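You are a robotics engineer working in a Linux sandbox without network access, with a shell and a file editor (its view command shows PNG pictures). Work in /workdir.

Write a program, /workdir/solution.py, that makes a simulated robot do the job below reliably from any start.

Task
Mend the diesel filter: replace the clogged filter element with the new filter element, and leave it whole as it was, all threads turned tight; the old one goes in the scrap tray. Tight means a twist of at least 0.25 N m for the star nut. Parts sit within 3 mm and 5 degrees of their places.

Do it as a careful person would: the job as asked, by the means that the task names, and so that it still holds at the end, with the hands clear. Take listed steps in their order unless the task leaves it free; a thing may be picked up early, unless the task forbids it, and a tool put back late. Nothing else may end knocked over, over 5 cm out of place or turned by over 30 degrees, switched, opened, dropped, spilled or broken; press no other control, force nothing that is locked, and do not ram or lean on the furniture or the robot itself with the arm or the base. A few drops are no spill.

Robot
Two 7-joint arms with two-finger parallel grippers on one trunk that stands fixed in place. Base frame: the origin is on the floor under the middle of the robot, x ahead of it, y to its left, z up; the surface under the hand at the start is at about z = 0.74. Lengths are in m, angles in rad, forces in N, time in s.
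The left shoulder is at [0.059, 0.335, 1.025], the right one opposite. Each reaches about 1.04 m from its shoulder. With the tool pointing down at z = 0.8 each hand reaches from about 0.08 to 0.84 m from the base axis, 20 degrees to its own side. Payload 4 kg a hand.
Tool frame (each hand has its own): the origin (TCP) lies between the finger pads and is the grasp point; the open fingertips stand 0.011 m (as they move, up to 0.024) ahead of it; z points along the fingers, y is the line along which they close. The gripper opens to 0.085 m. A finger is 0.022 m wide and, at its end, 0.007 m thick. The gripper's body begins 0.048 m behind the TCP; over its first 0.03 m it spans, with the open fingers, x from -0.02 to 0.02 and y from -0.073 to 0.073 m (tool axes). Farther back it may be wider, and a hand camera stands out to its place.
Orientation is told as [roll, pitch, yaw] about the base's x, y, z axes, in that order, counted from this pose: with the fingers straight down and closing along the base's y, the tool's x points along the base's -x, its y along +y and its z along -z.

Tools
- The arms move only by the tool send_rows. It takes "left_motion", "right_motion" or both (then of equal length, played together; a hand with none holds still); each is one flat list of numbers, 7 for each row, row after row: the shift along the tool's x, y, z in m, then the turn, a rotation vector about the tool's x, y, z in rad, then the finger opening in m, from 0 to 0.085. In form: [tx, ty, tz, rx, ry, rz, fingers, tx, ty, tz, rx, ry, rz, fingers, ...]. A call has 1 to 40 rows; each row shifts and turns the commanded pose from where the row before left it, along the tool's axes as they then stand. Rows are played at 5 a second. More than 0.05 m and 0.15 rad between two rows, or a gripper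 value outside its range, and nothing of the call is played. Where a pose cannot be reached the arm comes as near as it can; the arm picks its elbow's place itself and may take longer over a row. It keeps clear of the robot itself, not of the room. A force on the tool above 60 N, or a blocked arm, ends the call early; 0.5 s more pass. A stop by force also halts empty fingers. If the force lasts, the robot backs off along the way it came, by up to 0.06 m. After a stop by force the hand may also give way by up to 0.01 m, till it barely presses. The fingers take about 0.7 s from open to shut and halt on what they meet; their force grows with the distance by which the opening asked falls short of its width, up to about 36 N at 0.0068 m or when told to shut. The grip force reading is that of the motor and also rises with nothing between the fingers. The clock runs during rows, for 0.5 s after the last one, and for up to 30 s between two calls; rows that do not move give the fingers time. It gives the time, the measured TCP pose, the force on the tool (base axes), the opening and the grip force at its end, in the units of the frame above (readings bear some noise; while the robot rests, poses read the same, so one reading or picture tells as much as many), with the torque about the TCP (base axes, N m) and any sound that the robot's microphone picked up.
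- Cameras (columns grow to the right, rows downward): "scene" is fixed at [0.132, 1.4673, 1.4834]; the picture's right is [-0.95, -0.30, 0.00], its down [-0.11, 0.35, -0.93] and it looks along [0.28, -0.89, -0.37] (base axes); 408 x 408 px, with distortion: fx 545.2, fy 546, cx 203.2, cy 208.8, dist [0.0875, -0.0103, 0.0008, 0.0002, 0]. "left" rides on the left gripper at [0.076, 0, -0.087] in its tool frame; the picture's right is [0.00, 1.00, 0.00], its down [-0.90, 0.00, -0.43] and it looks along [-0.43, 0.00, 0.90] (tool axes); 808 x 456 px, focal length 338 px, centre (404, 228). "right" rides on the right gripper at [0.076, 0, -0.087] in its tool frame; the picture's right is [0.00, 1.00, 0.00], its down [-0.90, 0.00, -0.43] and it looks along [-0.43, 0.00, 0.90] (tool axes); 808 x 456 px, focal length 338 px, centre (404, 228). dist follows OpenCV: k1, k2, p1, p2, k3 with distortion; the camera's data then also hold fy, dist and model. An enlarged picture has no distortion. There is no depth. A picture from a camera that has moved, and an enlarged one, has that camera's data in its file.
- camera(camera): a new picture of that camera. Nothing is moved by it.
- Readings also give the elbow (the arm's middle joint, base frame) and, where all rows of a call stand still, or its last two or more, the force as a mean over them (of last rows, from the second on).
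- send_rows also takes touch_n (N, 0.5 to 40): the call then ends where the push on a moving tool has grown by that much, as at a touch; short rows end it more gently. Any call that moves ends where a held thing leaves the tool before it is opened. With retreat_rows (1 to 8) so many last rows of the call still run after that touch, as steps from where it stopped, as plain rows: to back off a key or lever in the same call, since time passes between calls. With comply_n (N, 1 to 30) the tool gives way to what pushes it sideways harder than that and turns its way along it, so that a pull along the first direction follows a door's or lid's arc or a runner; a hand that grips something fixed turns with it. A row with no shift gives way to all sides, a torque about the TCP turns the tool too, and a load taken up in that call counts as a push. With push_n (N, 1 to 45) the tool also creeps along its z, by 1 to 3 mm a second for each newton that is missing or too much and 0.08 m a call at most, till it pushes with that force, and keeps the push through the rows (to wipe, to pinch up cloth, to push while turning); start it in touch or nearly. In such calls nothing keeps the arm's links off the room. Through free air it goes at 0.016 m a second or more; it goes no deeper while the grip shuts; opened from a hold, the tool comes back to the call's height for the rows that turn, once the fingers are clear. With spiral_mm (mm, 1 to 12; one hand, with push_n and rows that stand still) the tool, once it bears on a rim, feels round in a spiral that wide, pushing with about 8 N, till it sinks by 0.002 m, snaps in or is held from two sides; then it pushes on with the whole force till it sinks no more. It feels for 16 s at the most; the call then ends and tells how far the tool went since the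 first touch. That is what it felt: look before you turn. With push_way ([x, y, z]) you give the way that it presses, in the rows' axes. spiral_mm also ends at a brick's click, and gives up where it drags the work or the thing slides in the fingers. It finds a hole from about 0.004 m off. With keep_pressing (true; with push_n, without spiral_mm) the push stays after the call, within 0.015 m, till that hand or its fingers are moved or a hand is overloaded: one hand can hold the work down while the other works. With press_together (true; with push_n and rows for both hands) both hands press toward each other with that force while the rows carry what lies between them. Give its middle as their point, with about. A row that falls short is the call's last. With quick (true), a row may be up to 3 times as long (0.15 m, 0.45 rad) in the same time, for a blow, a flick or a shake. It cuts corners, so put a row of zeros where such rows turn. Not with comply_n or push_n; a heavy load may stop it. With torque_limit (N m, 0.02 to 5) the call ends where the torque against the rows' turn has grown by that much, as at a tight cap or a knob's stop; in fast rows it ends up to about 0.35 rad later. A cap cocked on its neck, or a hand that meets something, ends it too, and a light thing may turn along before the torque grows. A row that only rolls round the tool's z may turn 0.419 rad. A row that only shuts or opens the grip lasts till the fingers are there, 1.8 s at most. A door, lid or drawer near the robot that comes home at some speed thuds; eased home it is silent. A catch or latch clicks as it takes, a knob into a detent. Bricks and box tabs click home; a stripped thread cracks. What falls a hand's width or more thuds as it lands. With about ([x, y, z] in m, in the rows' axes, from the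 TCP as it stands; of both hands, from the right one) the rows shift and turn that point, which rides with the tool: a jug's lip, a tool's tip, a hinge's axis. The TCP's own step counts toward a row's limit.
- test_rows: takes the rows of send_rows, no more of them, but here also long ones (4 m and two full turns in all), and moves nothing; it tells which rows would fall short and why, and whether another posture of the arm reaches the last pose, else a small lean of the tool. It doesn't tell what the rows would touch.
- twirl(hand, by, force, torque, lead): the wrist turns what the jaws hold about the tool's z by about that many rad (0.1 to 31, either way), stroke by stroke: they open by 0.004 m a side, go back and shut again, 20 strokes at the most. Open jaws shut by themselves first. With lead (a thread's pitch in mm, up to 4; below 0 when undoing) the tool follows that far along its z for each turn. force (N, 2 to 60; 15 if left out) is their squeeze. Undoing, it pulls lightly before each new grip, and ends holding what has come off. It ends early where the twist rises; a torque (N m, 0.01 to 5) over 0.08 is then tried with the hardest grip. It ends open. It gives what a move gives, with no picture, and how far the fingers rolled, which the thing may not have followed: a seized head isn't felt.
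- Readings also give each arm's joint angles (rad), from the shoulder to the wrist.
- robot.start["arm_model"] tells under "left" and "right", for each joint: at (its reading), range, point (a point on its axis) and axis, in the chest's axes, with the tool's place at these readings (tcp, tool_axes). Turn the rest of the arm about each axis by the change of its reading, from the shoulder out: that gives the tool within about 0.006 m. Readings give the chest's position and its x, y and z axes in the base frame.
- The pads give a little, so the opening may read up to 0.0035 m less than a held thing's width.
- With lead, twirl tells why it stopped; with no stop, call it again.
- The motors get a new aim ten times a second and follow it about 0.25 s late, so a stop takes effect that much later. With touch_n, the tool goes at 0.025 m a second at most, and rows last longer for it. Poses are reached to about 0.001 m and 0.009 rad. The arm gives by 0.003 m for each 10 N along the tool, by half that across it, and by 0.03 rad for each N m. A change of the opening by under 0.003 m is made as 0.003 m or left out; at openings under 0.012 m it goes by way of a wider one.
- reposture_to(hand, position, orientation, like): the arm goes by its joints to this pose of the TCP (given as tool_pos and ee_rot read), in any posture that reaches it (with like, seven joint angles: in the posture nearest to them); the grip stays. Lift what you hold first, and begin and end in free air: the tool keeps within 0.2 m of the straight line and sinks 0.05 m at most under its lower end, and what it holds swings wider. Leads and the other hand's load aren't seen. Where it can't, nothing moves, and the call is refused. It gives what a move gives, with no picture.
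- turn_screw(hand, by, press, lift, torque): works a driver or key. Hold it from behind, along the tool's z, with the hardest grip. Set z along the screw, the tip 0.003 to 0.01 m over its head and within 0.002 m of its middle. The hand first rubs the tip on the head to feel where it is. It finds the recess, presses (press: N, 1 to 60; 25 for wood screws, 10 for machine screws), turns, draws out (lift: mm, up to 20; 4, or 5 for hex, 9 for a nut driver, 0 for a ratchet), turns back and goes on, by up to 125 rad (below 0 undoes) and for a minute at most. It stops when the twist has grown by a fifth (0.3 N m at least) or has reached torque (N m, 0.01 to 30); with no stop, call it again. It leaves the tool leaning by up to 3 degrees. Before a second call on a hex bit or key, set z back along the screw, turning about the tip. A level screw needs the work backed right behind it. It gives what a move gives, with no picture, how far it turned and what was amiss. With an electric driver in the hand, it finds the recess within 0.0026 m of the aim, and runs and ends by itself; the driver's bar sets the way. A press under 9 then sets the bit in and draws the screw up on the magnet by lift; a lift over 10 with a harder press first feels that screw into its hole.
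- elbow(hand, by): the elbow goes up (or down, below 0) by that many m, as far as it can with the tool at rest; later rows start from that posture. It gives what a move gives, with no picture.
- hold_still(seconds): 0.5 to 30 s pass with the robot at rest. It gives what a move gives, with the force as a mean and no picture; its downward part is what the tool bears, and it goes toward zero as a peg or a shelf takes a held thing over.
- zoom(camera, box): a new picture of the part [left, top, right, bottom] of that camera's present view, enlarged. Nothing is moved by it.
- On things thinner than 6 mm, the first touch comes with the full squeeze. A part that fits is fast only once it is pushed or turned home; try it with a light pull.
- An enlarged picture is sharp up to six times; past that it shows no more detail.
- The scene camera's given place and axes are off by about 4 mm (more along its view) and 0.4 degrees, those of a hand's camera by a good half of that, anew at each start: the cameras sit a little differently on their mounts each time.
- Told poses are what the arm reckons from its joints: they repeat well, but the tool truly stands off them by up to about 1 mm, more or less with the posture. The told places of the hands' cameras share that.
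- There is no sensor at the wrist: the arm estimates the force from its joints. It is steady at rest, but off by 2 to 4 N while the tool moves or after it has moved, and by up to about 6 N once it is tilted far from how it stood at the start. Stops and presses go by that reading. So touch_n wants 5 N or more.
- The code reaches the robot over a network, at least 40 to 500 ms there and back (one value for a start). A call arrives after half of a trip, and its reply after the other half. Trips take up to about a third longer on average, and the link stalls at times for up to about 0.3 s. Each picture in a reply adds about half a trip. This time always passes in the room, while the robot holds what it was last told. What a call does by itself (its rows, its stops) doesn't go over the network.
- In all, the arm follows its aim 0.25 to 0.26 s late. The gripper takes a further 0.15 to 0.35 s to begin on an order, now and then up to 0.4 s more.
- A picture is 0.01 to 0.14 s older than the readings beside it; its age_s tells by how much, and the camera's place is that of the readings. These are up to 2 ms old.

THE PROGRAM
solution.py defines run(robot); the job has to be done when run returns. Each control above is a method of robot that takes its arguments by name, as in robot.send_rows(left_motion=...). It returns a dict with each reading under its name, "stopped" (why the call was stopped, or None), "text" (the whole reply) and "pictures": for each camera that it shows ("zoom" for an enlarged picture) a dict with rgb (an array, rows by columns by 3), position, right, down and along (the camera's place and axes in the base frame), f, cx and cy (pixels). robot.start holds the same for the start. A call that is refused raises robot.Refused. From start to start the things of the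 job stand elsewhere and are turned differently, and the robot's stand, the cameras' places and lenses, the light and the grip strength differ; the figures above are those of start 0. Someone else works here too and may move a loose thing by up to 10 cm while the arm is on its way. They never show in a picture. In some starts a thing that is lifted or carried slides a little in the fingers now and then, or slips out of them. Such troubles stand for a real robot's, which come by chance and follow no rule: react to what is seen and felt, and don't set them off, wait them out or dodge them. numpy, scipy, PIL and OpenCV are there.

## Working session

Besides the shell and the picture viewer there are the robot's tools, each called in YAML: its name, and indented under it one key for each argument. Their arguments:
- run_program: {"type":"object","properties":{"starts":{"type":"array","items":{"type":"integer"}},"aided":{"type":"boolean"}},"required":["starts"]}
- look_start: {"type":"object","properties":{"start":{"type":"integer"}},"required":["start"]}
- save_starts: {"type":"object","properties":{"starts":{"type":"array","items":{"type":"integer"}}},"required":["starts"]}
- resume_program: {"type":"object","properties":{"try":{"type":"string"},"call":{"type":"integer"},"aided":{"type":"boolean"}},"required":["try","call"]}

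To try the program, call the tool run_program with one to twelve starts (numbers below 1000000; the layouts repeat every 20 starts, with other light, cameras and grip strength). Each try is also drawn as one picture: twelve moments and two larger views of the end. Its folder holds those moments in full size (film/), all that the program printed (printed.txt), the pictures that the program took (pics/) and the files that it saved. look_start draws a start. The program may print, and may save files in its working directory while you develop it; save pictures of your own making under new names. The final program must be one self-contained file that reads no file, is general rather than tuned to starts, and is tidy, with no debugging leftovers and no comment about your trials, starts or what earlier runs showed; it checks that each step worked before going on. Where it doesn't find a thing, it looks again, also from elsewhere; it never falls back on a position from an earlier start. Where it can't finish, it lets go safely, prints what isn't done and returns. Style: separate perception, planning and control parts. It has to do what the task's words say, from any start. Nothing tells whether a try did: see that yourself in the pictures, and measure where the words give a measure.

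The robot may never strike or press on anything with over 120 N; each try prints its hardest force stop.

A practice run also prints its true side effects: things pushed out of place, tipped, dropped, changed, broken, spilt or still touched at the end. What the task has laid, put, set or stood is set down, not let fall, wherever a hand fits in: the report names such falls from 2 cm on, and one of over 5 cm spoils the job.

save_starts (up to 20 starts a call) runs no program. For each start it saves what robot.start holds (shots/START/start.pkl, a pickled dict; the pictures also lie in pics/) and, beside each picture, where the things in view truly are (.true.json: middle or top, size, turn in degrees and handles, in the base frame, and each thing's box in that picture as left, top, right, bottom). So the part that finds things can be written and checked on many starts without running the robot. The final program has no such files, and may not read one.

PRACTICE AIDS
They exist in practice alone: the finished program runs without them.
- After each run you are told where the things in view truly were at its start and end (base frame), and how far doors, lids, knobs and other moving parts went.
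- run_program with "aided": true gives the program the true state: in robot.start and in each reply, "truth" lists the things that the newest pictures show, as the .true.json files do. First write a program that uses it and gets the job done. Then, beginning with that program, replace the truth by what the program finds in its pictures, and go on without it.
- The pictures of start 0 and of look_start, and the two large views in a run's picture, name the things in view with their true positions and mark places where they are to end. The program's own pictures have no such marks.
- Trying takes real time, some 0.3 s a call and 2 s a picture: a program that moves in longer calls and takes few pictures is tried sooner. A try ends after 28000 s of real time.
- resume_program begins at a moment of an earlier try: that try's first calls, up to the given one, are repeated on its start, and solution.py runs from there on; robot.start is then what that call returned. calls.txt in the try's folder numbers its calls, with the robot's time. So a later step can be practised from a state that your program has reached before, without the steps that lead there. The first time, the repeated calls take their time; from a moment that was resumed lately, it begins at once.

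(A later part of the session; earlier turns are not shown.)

```bash
cd /workdir; ls; ls dev src; wc -l src/*
```

```text
__pycache__
data
dev
pics
runs
shots
solution.py
src
start0
tab.py
dev:
base.py
build.sh
c1.py
c2.py
c3.py
c4.py
col.pkl
col.py
consts18.py
crop.py
drops.py
ds.py
e1.py
e10.py
e11.py
e12.py
e13.py
e14.py
e15.py
e16.py
e17.py
e2.py
e3.py
e4.py
e5.py
e6.py
e7.py
e8.py
e9.py
fal.py
geo.json
geo1.py
geo2.py
h1.py
inject.py
lg.sh
lib.py
mkinj.py
mock.py
mock0.py
mockall.sh
mont.py
mounts.pkl
mv.py
old1
old2
old3
old4
old5
old6
old7
old8
old9
rect.py
sh.py
sm.sh
starts.py
sub.py
t1.py
t10.py
t11.py
t12.py
t2.py
t3.py
t4.py
t5.py
t6.py
t7.py
t8.py
t9.py
trace.py
tw.py
v.py

src:
a_geometry.py
b_models.py
c_perception.py
d_planning.py
e_control.py
f_job.py
  102 src/a_geometry.py
  266 src/b_models.py
  393 src/c_perception.py
  372 src/d_planning.py
  178 src/e_control.py
  650 src/f_job.py
 1961 total
```

```bash
cd /workdir; cat src/f_job*
```

```text
# ======================================================================================
# The job
# ======================================================================================

ATTEMPTS = 6
CARRY_STEP = 0.042      # per row
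TOUCH = 6.0             # N
NUT_PRESS = 2 * MM      # bearing down on the nut keeps the filter from turning with it
WANTED_TWIST = 0.5      # N m; tight is 0.25, and the reading is coarse
LEAST_TWIST = 0.33
CLOCKWISE, ANTICLOCKWISE = 1, -1


class Mender:
    """Takes the filter apart, changes its element and puts it together, checking each step."""

    def __init__(self, robot):
        self.arm, self.spare_arm = Arm(robot, "left"), Arm(robot, "right")
        self.eye = Eye(robot, self.arm)
        self.scene = None
        self.held, self.in_hand = None, None
        self.lost = {}
        self.idle_twists = [0.0]    # what the arm reads after turning a nut that runs freely

    def steps(self):
        return [("find the filter, the new element and the tray", self.survey),
                ("take off the star nut", lambda: self.take_off(NUT)),
                ("take off the dome", lambda: self.take_off(DOME)),
                ("take off the pressure plate with its spring", lambda: self.take_off(PLATE)),
                ("put the clogged element in the scrap tray", self.scrap),
                ("fit the new element", lambda: self.put_on(NEW_ELEMENT)),
                ("fit the pressure plate", lambda: self.put_on(PLATE)),
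                ("see that the spring sits on the pressure plate", self.fit_spring),
                ("fit the dome", lambda: self.put_on(DOME)),
                ("screw the star nut tight", self.fasten),
                ("check that the clogged element is still in the tray", self.scrap)]

    def attempt(self, step):
        """Does a step, and begins it anew after a setback; after every second one, with a fresh grip."""
        reason = None
        if self.scene:
            self.scene.obstacles.clear()
        for trial in range(ATTEMPTS):
            try:
                if trial:
                    print(f"Trying again: {reason}.")
                    self.regroup()
                    if trial % 2 == 0:
                        self.park()
                return step()
            except Setback as setback:
                reason = setback
        raise Unfinished(reason)

    def regroup(self):
        """Gets the hand clear after a setback. A loose part that is still held stays in it."""
        if self.carries():
            return self.arm.rise_to(self.safe_height)
        if self.held is not None:
            self.lost[self.held] = self.foot
        self.held = None
        self.arm.set_fingers(FULL_OPENING)
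        self.arm.wait(1.0)
        self.arm.unwind()
        self.arm.rise_to(self.safe_height)
        if self.lost:
            self.follow_filter()
        for part, near in list(self.lost.items()):
            self.search(part, near)
            del self.lost[part]
            for other, pose in self.scene.loose(but=part):
                if flat_distance(pose.p, self.scene.places[part].p) < 0.15:
                    self.sight(other)

    def withdraw(self):
        """Sets down what is held, if that can be done, and takes the hand up and away."""
        try:
            if self.carries():
                self.attempt(self.park)
        finally:
            if self.carries():
                self.arm.feel(self.arm.aim.shifted(-0.25 * UP), TOUCH)
            self.held = None
            self.arm.set_fingers(FULL_OPENING)
            self.arm.unwind()
            self.arm.rise_to(0.98)
            self.arm.move(within_reach(self.arm.aim.at_height(1.1)))

    # ---- Looking ---------------------------------------------------------------------

    def look(self, part, close_on=None):
        """A Finder for a new picture in which to seek the part, enlarged round a pose if given."""
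        screens = self.scene.screens(but=part) if self.scene else []
        if self.held not in (None, part):
            screens.append(Body(self.held.shape, self.arm.pose @ self.in_hand))
        return self.eye.look(screens, close_on and Body(part.shape, close_on))

    def glance(self, part, radius=12 * MM):
        """Seeks the part close to its known pose and records it. Gives its pose, or None."""
        known = self.scene.places[part]
        pose = self.look(part, known).locate(part, known, radius, NUT.period / 2)
        if pose is None:
            return None
        self.scene.record(part, pose)
        return self.scene.places[part]

    def detect(self, finder, part, near, radius, hint=None):
        """The poses that the picture allows for the part, on the stud or loose, the likeliest first."""
        found = finder.locate_loose(part, near, radius, self.scene.floor)
        found.append(hint and finder.locate(part, hint, 6 * MM, 0.15))
        if part.seat and flat_distance(near, self.scene.filter.p) < radius:
            for lift in np.arange(0, BOWL.height - part.seat, 7.5 * MM):
                pose = finder.locate(part, self.scene.seat(part).shifted(lift * UP), 4 * MM, TURN)
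                if pose is not None and flat_distance(pose.p, self.scene.filter.p) < 4 * MM:
                    found.append(pose)
        return finder.ranked(part, found, lambda pose: self.scene.credit(part, pose))

    def scan(self, part, near, radius):
        """Seeks the part round this place, makes sure by an enlarged picture and records it."""
        for guess in self.detect(self.look(part), part, near, radius)[:3]:
            for pose in self.detect(self.look(part, guess), part, part.middle(guess), 25 * MM, guess):
                self.scene.record(part, pose)
                return pose
        return None

    def tour(self, near):
        """Takes the camera to one viewpoint after another: round this place, then over the bench."""
        for point in ([] if near is None else [near]) + sweep_points():
            for tool in viewpoints(point):
                if self.held is not None:
                    tool = within_reach(Pose(tool.p, rotation((tool.yaw - self.arm.aim.yaw) * UP) @ self.arm.aim.R))
                self.arm.travel(tool, self.safe_height)
                yield point

    def search(self, part, near):
        """Looks for a part from elsewhere, and records it."""
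        if not any(self.scan(part, point, 0.25) for point in self.tour(near)):
            raise Unfinished(f"the {part.name} was not found")

    def sight(self, part):
        """Updates a part's pose: from where the hand is if it can, else from elsewhere."""
        if self.glance(part) is not None:
            return
        if part in self.scene.mounted:
            self.sight_filter()
        if self.scan(part, self.scene.places[part].p, 0.14) is None:
            self.search(part, self.scene.places[part].p)

    def sight_filter(self):
        """Updates the filter's pose. Tells whether it still stood about where it was."""
        whole, known = assembly(self.scene.mounted), self.scene.filter
        pose = self.look(BOWL, known).locate(whole, known, 12 * MM, 0.3)
        pose = pose or self.look(BOWL).locate(whole, known, 0.14, TURN)
        self.scene.move_filter(pose or self.search_filter(whole, known.p))
        return pose is not None and flat_distance(pose.p, known.p) < 12 * MM

    def follow_filter(self):
        """Looks whether the filter was pushed along, and updates its pose if so."""
        known = self.scene.filter
        self.arm.travel(next(viewpoints(known.p)), self.safe_height)
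        pose = self.look(BOWL, known).locate(assembly(self.scene.mounted), known, 60 * MM, 0.5)
        if pose is not None and flat_distance(pose.p, known.p) > 3 * MM:
            self.scene.move_filter(pose)

    def filter_in_place(self):
        """Whether the base plate's colour shows where it was, as far as that is in sight."""
        seen, blue = self.look(BOWL).share("blue", self.scene.filter.to_world(BOWL.patch))
        return blue >= 0.6 * seen - 0.05

    def search_filter(self, whole, near):
        for point in self.tour(near):
            pose = self.look(BOWL).locate(whole, Pose(at_height(point, BOARD_TOP)), 0.3, TURN)
            if pose is not None:
                return pose
        raise Unfinished("the filter was not found")

    def sight_held(self):
        """Measures how the held part lies in the fingers."""
        tool = self.arm.pose
        guess = tool @ self.in_hand
        finder = self.eye.look(close_on=Body(self.held.shape, guess))
        pose = finder.locate_held(self.held, guess, tool.R[:, 1])
        if pose is not None:
            self.in_hand = tool.inverse() @ pose
        elif not self.grips(self.held):
            raise Setback(f"the {self.held.name} is no longer in the fingers")

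    def survey(self):
        first = Finder(self.eye.first, self.eye.palette)
        self.arm.unwind()
        self.spare_arm.unwind()
        if self.scene is None:
            whole = assembly([OLD_ELEMENT, PLATE, DOME, NUT])
            pose = first.locate(whole, Pose(at_height(sweep_points()[0], BOARD_TOP)), 0.45, TURN)
            self.scene = Scene((pose or self.search_filter(whole, None)).at_height(BOARD_TOP))
            self.spare_arm.move(aside_pose(self.scene, self.spare_arm.turn))
        scene = self.scene
        self.calibrate()
        self.find_board(first)
        for part in (NEW_ELEMENT, TRAY):
            first.screens = scene.screens(but=part)
            poses = self.detect(first, part, scene.filter.p, 0.42)
            if poses:
                scene.record(part, poses[0])
            else:
                self.search(part, scene.filter.p)

    def calibrate(self):
        scene, sightings = self.scene, []
        for tool in calibration_poses(scene):
            self.arm.travel(tool, self.safe_height)
            finder = self.look(BOWL, scene.filter)
            pose = finder.locate(assembly(scene.mounted), scene.filter, 25 * MM, 0.1)
            if pose is None:
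                self.sight_filter()
                raise Setback("the filter wasn't where it was seen")
            sightings.append((finder, pose))
        scene.move_filter(self.eye.calibrate(sightings, scene.mounted, BOARD_TOP))

    def find_board(self, first):
        guess = self.scene.filter.at_height(BENCH_HEIGHT)
        for finder in chain([first], self.overviews()):
            self.scene.board = finder.locate(BOARD, guess, 0.18, 0.08)
            if self.scene.board is not None:
                return self.eye.palette.adapt(finder.view, self.scene.board)
        raise Unfinished("the board under the filter was not found")

    def overviews(self):
        """New pictures of the filter's surroundings, for as long as more are asked for."""
        return (self.look(BOARD) for _ in self.tour(self.scene.filter.p))

    # ---- Picking up and setting down -------------------------------------------------

    @property
    def safe_height(self):
        """The height of the TCP at which the hand and its load pass over the filter."""
        if self.held is None:
            return 0.97
        return self.scene.stud_tip[2] + self.held.clearance - (self.arm.aim.R @ self.in_hand.p)[2]

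    @property
    def foot(self):
        return self.arm.pose.to_world(self.in_hand.p)

    def grips(self, part):
        return self.arm.opening == 0 and abs(self.arm.width - part.grip_width) < 4 * MM

    def carries(self):
        return self.held is not None and self.grips(self.held) and self.held not in self.scene.mounted

    def hover_over(self, part, wanted_turn):
        """Brings the open hand above the part, following it if it was moved. Gives the wrist's turn."""
        for _ in range(ATTEMPTS):
            expected = self.scene.places[part]
            turn, _ = choose_turn(self.scene, part, expected, wanted_turn)
            self.arm.travel(within_reach(grasp_pose(part, expected, turn).at_height(0.975)), self.safe_height)
            self.arm.unwind()
            self.arm.set_fingers(open_width(part))
            self.sight(part)
            if np.linalg.norm(self.scene.places[part].p - expected.p) < 12 * MM and self.arm.aim.p[2] < 0.98:
                return turn
        raise Setback(f"the hand didn't get above the {part.name}")

    def approach(self, part, wanted_turn):
        """Hovers over the part, after making it stand where it can be taken. Gives the wrist's turn."""
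        for _ in range(ATTEMPTS):
            turn = self.hover_over(part, wanted_turn)
            pose = self.scene.places[part]
            turn, gap = choose_turn(self.scene, part, pose, turn)
            if part in self.scene.mounted or (gap > 0 and pose.lean < 0.1):
                return turn
            self.stand_up(part)
        raise Unfinished(f"the {part.name} doesn't stand where the hand can take it")

    def lower_to(self, target, allowance, force=TOUCH, step=4 * MM):
        """Lowers the tool gently to this pose. Tells whether it got to within the allowance."""
        for _ in range(4):
            before = self.arm.pose.p[2]
            touched = self.arm.feel(target, force, step)
            reached = self.arm.pose.p[2]
            if not touched or reached < target.p[2] + allowance:
                return True
            if before - reached < 1.5 * MM:
                break
        return False

    def lower_round(self, part, tool):
        """Lowers the open fingers to this pose, and notes where they were if they meet something."""
        if not self.lower_to(tool, 3 * MM):
            tips = self.arm.pose.to_world([(0, side * (self.arm.width / 2 + 3 * MM), 10 * MM) for side in (1, -1)])
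            self.scene.obstacles += [(x, y, MM, z) for x, y, z in tips]
            raise Setback(f"the fingers met something on the way to the {part.name}")

    def grasp(self, part, wanted_turn):
        """Lowers the open fingers round the part, centres them by a last look and shuts them."""
        turn = self.approach(part, wanted_turn)
        tool = grasp_pose(part, self.scene.places[part], turn)
        self.arm.travel(tool.at_height(np.clip(tool.p[2] + 30 * MM, 0.86, self.arm.aim.p[2])), self.safe_height, 0.025)
        self.lower_round(part, tool)
        pose = self.glance(part, 8 * MM)
        if pose is None:
            raise Setback(f"the {part.name} isn't between the fingers")
        self.arm.move(grasp_pose(part, pose, self.arm.turn))
        self.shut_on(part)
        self.held, self.in_hand = part, pose_in_hand(part, pose, self.arm.pose)

    def shut_on(self, part):
        self.arm.set_fingers(0.0)
        if not self.grips(part):
            raise Setback(f"the fingers didn't get hold of the {part.name}")

    def pick(self, part, wanted_turn):
        """Takes the part from wherever it is, and lifts it clear."""
        if self.held is part:
            return
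        self.park()
        if part is NUT and part in self.scene.mounted:
            self.unscrew()
        else:
            self.grasp(part, wanted_turn)
        on_stud = part in self.scene.mounted
        self.scene.remove(part)
        if on_stud:
            self.draw_off_stud()
        else:
            self.arm.move(self.arm.aim.shifted(20 * MM * UP), step=0.01)
        if not self.grips(part):
            raise Setback(f"the {part.name} didn't come up with the hand")

    def draw_off_stud(self):
        clear = self.arm.aim.at_height(self.safe_height)
        for _ in range(3):
            if not self.arm.feel(clear, 2 * TOUCH, step=5 * MM):
                return
        self.scene.record(self.held, self.arm.pose @ self.in_hand)
        raise Setback(f"the {self.held.name} stuck on the stud")

    def release(self):
        self.arm.set_fingers(open_width(self.held))
        self.held = None

    def carry(self, foot, turn):
        """Brings the held part, upright, to where its foot is at this point."""
        self.arm.travel(carrying_pose(self.held, self.in_hand, foot, turn), self.safe_height, CARRY_STEP)

    def set_down(self, spot, turn):
        """From just above the spot, stands the held part on it. Tells whether the way was free."""
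        part = self.held
        self.sight_held()
        self.carry(at_height(spot, self.foot[2]), turn)
        if not self.lower_to(carrying_pose(part, self.in_hand, spot - 15 * MM * UP, turn), 21 * MM):
            return False
        self.scene.record(part, Pose.upright(self.foot, (self.arm.pose @ self.in_hand).yaw))
        self.release()
        self.arm.move(drawn_back(self.arm.aim), step=0.02)
        return True

    def free_spots(self, part):
        for overview in self.overviews():
            spots = parking_spots(self.scene, part, overview)
            if spots:
                return spots
        raise Unfinished(f"no free place was seen for the {part.name}")

    def park(self, spot=None):
        """Stands the held part on this spot, or on one that it looks for."""
        part = self.held
        if part is None:
            return
        spot = self.free_spots(part)[0] if spot is None else spot
        turn, _ = choose_turn(self.scene, part, Pose(spot), self.arm.turn)
        self.carry(spot + 25 * MM * UP, turn)
        if not self.set_down(spot, turn):
            self.scene.obstacles.append((*spot[:2], 30 * MM, self.foot[2]))
            raise Setback(f"something was in the way of the {part.name}")
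        self.sight(part)

    def put_aside(self, part):
        spot = self.free_spots(part)[0]
        self.pick(part, choose_turn(self.scene, part, Pose(spot), 0.0)[0])
        self.park(spot)

    def take_off(self, part):
        if part in self.scene.mounted or self.held is part:
            self.put_aside(part)

    def scrap(self):
        """Stands the clogged element in the tray, unless it is seen there."""
        scene = self.scene
        if self.held is None:
            self.arm.travel(next(viewpoints(scene.places[TRAY].p)), self.safe_height)
            self.sight(TRAY)
            if OLD_ELEMENT not in scene.mounted and self.is_scrapped():
                return
        self.pick(OLD_ELEMENT, TRAY_TURN)
        for _ in range(3):
            self.carry(scrap_spot(scene) + 45 * MM * UP, TRAY_TURN)
            self.sight(TRAY)
            if flat_distance(scrap_spot(scene), self.foot) < 15 * MM:
                break
        else:
            raise Setback("the clogged element didn't get above the tray")
        if not self.set_down(scrap_spot(scene), TRAY_TURN):
            raise Setback("something was in the way over the tray")
        if not self.is_scrapped():
            raise Setback("the clogged element isn't in the tray")

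    def is_scrapped(self):
        self.sight(OLD_ELEMENT)
        return self.scene.is_scrapped()

    # ---- Parts that have fallen ------------------------------------------------------

    def stand_up(self, part):
        """Moves a loose part to a free spot and tips it towards upright, then sees how it rests."""
        spots = self.free_spots(part)
        self.hover_over(part, 0.0)
        plan = self.choose_tipping(part, spots)
        if plan is None:
            return self.shove(part)
        grasp, put = plan
        self.arm.set_fingers(open_width(part.fallen))
        self.arm.travel(drawn_back(grasp).shifted(30 * MM * UP), TIPPING_HEIGHT)
        self.lower_round(part, drawn_back(grasp))
        self.lower_round(part, grasp)
        self.lost[part] = put.p
        self.scene.remove(part)
        self.shut_on(part.fallen)
        try:
            self.arm.move(grasp.shifted(20 * MM * UP), step=0.01)
            self.arm.travel(put.shifted(25 * MM * UP), TIPPING_HEIGHT)
        finally:
            if self.grips(part.fallen):
                self.lower_to(self.arm.aim.at_height(put.p[2] - 10 * MM), 15 * MM, step=3 * MM)
        self.regroup()

    def choose_tipping(self, part, spots):
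        """The best grasp and setting-down pose for tipping the part that the arm can reach, or None."""
        for grasp, puts in islice(tipping_plans(self.scene, part, spots), 40):
            way_in = [*route(self.arm.aim, drawn_back(grasp), TIPPING_HEIGHT), grasp]
            if puts and self.arm.can_move(*way_in):
                for put in puts[:8]:
                    if self.arm.can_move(*way_in, *route(grasp, put, TIPPING_HEIGHT)):
                        return grasp, put
        return None

    def shove(self, part):
        """Gently pushes a cornered part into the open with the shut fingers."""
        for start, end in islice(shoves(self.scene, part), 40):
            if self.arm.can_move(*route(self.arm.aim, drawn_back(start), TIPPING_HEIGHT), start, end):
                break
        else:
            raise Unfinished(f"the {part.name} lies where the hand can't take it")
        self.arm.set_fingers(0.0)
        self.arm.travel(drawn_back(start).shifted(30 * MM * UP), TIPPING_HEIGHT)
        self.lower_round(part, drawn_back(start))
        self.lower_round(part, start)
        self.lost[part] = end.p
        self.scene.remove(part)
        self.arm.feel(end, TOUCH)
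        self.arm.move(self.arm.aim.shifted(10 * MM * unit(start.p - end.p)))
        self.arm.move(drawn_back(self.arm.aim))
        self.arm.rise_to(self.safe_height)
        self.regroup()

    # ---- Putting parts on the stud ---------------------------------------------------

    def sight_stud(self, part, turn):
        """Measures where the stud is, with the hand turned as it will be for this part."""
        for _ in range(ATTEMPTS):
            self.arm.travel(stud_view(self.scene, part, turn, self.held is not None), self.safe_height)
            if self.sight_filter():
                return
        raise Setback("the filter wasn't found at rest")

    def start_on_stud(self, part, wanted_turn):
        """Fetches the part and lowers it until the stud's tip has entered its hole."""
        turn = wanted_turn
        if self.held is not part:
            turn, _ = choose_turn(self.scene, part, self.scene.places[part], wanted_turn)
        for trial in range(4):
            self.sight_stud(part, turn)
            self.pick(part, turn)
            if self.enter_stud(part, turn, groping=trial > 0) and (trial or self.filter_in_place()):
                return
            self.arm.rise_to(self.safe_height)
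        raise Setback(f"the {part.name} didn't go on the stud")

    def enter_stud(self, part, turn, groping):
        tip = self.scene.stud_tip
        self.carry(tip + part.clearance * UP, turn)
        self.sight_held()
        self.carry(tip + 5 * MM * UP, turn)
        entered = tip - (part.mouth + (1.7 * MM if part is NUT else 6 * MM)) * UP
        target = carrying_pose(part, self.in_hand, entered - 6 * MM * UP, turn)
        if self.lower_to(target, 6 * MM, TOUCH - 1, step=4 * MM if part.mouth else 2 * MM):
            return True
        if groping:
            self.arm.feel_for_hole()
        return self.foot[2] < entered[2]

    def put_on(self, part):
        scene = self.scene
        if not scene.is_seated(part):
            self.start_on_stud(part, 0.0)
            self.lower_to_seat(part)
            scene.record(part, scene.seat(part))
            self.release()
            self.arm.move(self.arm.aim.at_height(0.97), step=0.02)
            self.sight(part)
        if not scene.is_seated(part):
            raise Setback(f"the {part.name} isn't down on its seat")

    def lower_to_seat(self, part):
        """Takes the part down the stud. One that lands on a rim is eased, to centre itself when let go."""
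        seated = self.arm.pose.p[2] - self.foot[2] + self.scene.seat(part).p[2]
        palm_over_stud = self.scene.stud_tip[2] - 45 * MM
        if not self.lower_to(self.arm.aim.at_height(max(seated - 5 * MM, palm_over_stud)), 18 * MM, step=3 * MM):
            raise Setback(f"the {part.name} stuck on the stud")
        if self.arm.pose.p[2] > max(seated, palm_over_stud) + 4 * MM:
            self.arm.move(self.arm.aim.shifted(2 * MM * UP))

    def fit_spring(self):
        """The spring travels on its plate. If it has come off, it is found and put back."""
        if self.held is None and SPRING not in self.scene.places:
            self.hover_over(PLATE, self.arm.turn)
            plate = self.scene.places[PLATE]
            seen, brass = self.look(PLATE, plate).share("brass", plate.to_world(SPRING_COIL))
            if brass < 0.8 * seen:
                return
            self.search(SPRING, plate.p)
        self.put_on(SPRING)
        self.centre_spring()
        self.scene.remove(SPRING)

    def centre_spring(self):
        """Pinches the spring from two sides in turn, so that it drops round the plate's spigot."""
        for turn in (0.0, TURN / 4):
            tool = grasp_pose(SPRING, self.scene.seat(SPRING), turn)
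            self.arm.travel(tool.at_height(0.95), 0.95)
            self.lower_round(SPRING, tool)
            self.shut_on(SPRING)
            self.arm.set_fingers(open_width(SPRING))
        self.arm.rise_to(self.safe_height)

    # ---- The star nut ----------------------------------------------------------------

    @property
    def nut_height(self):
        """How far above its seat the nut was last seen."""
        return self.scene.places[NUT].p[2] - self.scene.seat(NUT).p[2]

    @property
    def nut_axis(self):
        return self.in_hand.p * [1, 1, 0]

    def grip_nut(self, way):
        """Grips the nut on the stud, with the wrist wound back for a stroke that way."""
        if self.held is NUT and abs(self.in_hand.p[0]) > 2.5 * MM:
            self.release()
        if self.held is not NUT:
            return self.grasp(NUT, way * GRASP_TURN)
        self.arm.set_fingers(open_width(NUT))
        self.arm.roll(-way * NUT.period * ((WRIST_TURN - way * self.arm.turn) // NUT.period), self.nut_axis)
        pose = self.glance(NUT, 8 * MM)
        if pose is None or flat_distance(pose.p, self.foot) > 5 * MM:
            raise Setback("the star nut isn't between the fingers")
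        if abs(self.arm.aim.p[2] - pose.p[2] - NUT.grip_height) > 2 * MM:
            self.arm.move(self.arm.aim.at_height(pose.p[2] + NUT.grip_height))
        self.shut_on(NUT)
        self.in_hand.p[2] = self.arm.pose.p[2] - pose.p[2]

    def stroke_left(self, way):
        return min(way * self.arm.turn + WRIST_TURN - 0.15, 4 * NUT.period)

    def turn_nut(self, angle, press=NUT_PRESS, **options):
        """Turns the held nut along its thread, clockwise above 0. Tells whether its twist rose."""
        return self.arm.roll(angle, self.nut_axis, NUT_PITCH * angle / TURN, press, **options)

    def thread_holds(self):
        """Pulls lightly at the held nut. Tells whether it stayed on the stud."""
        at_rest = self.arm.aim
        holds = self.arm.feel(at_rest.shifted(7 * MM * UP), TOUCH - 1, step=1.5 * MM)
        if holds:
            self.arm.move(at_rest)
        return holds

    def unscrew(self):
        """Turns the nut until it comes off with a light pull, and ends holding it."""
        for _ in range(14):
            self.grip_nut(ANTICLOCKWISE)
            self.turn_nut(-self.stroke_left(ANTICLOCKWISE))
            if self.nut_height > NUT_TRAVEL - 2 * MM and not self.thread_holds():
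                return
        raise Unfinished("the star nut didn't come off")

    def fasten(self):
        scene = self.scene
        if NUT not in scene.mounted:
            self.start_on_stud(NUT, GRASP_TURN)
            scene.record(NUT, self.arm.pose @ self.in_hand)
            self.turn_nut(self.stroke_left(CLOCKWISE))
            if not self.thread_holds():
                scene.remove(NUT)
                raise Setback("the star nut didn't catch its thread")
        if not any(self.screw_stroke() for _ in range(16)):
            raise Unfinished("the star nut didn't get tight")
        self.release()
        self.arm.move(self.arm.aim.shifted(45 * MM * UP), step=0.015)
        self.sight(NUT)
        if not scene.is_seated(NUT):
            raise Unfinished("the star nut is tight before it is down on the dome")

    def screw_stroke(self):
        """One clockwise stroke of the wrist, slow near the seat. Tells whether it left the nut tight."""
        self.grip_nut(CLOCKWISE)
        pace = dict(step=0.135, torque_limit=0.35) if self.nut_height < 2.2 * MM else dict(torque_limit=0.5)
        while self.stroke_left(CLOCKWISE) > 0.1 and self.turn_nut(self.stroke_left(CLOCKWISE), **pace):
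            if self.tighten():
                return True
        self.idle_twists.append(self.arm.twist)
        return False

    def tighten(self):
        """Turns on in small steps while the twist rises. Tells whether the nut is tight."""
        self.arm.move(self.arm.aim.at_height(self.arm.aim.p[2] - NUT_PRESS))
        idle, twists = max(np.median(self.idle_twists), 0.0), [0.0]
        while len(twists) < 9 and not (len(twists) > 4 and max(twists[-3:]) < 0.2):
            self.turn_nut(0.04, press=0.0)
            twists.append(self.arm.twist - idle)
            if min(twists[-2:]) > WANTED_TWIST:
                return True
        self.arm.move(self.arm.aim.shifted(NUT_PRESS * UP))
        return np.mean(twists[-3:]) > LEAST_TWIST


def run(robot):
    mender = Mender(robot)
    steps = mender.steps()
    try:
        while steps:
            mender.attempt(steps[0][1])
            steps.pop(0)
        print("The filter is mended.")
    except (Unfinished, Setback, robot.Refused) as problem:
        print(f"Stopped: {problem}. Not done: {'; '.join(name for name, _ in steps)}.")
    try:
        mender.withdraw()
    except (Unfinished, Setback, robot.Refused) as problem:
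        print(f"The hand may not be clear: {problem}.")
```

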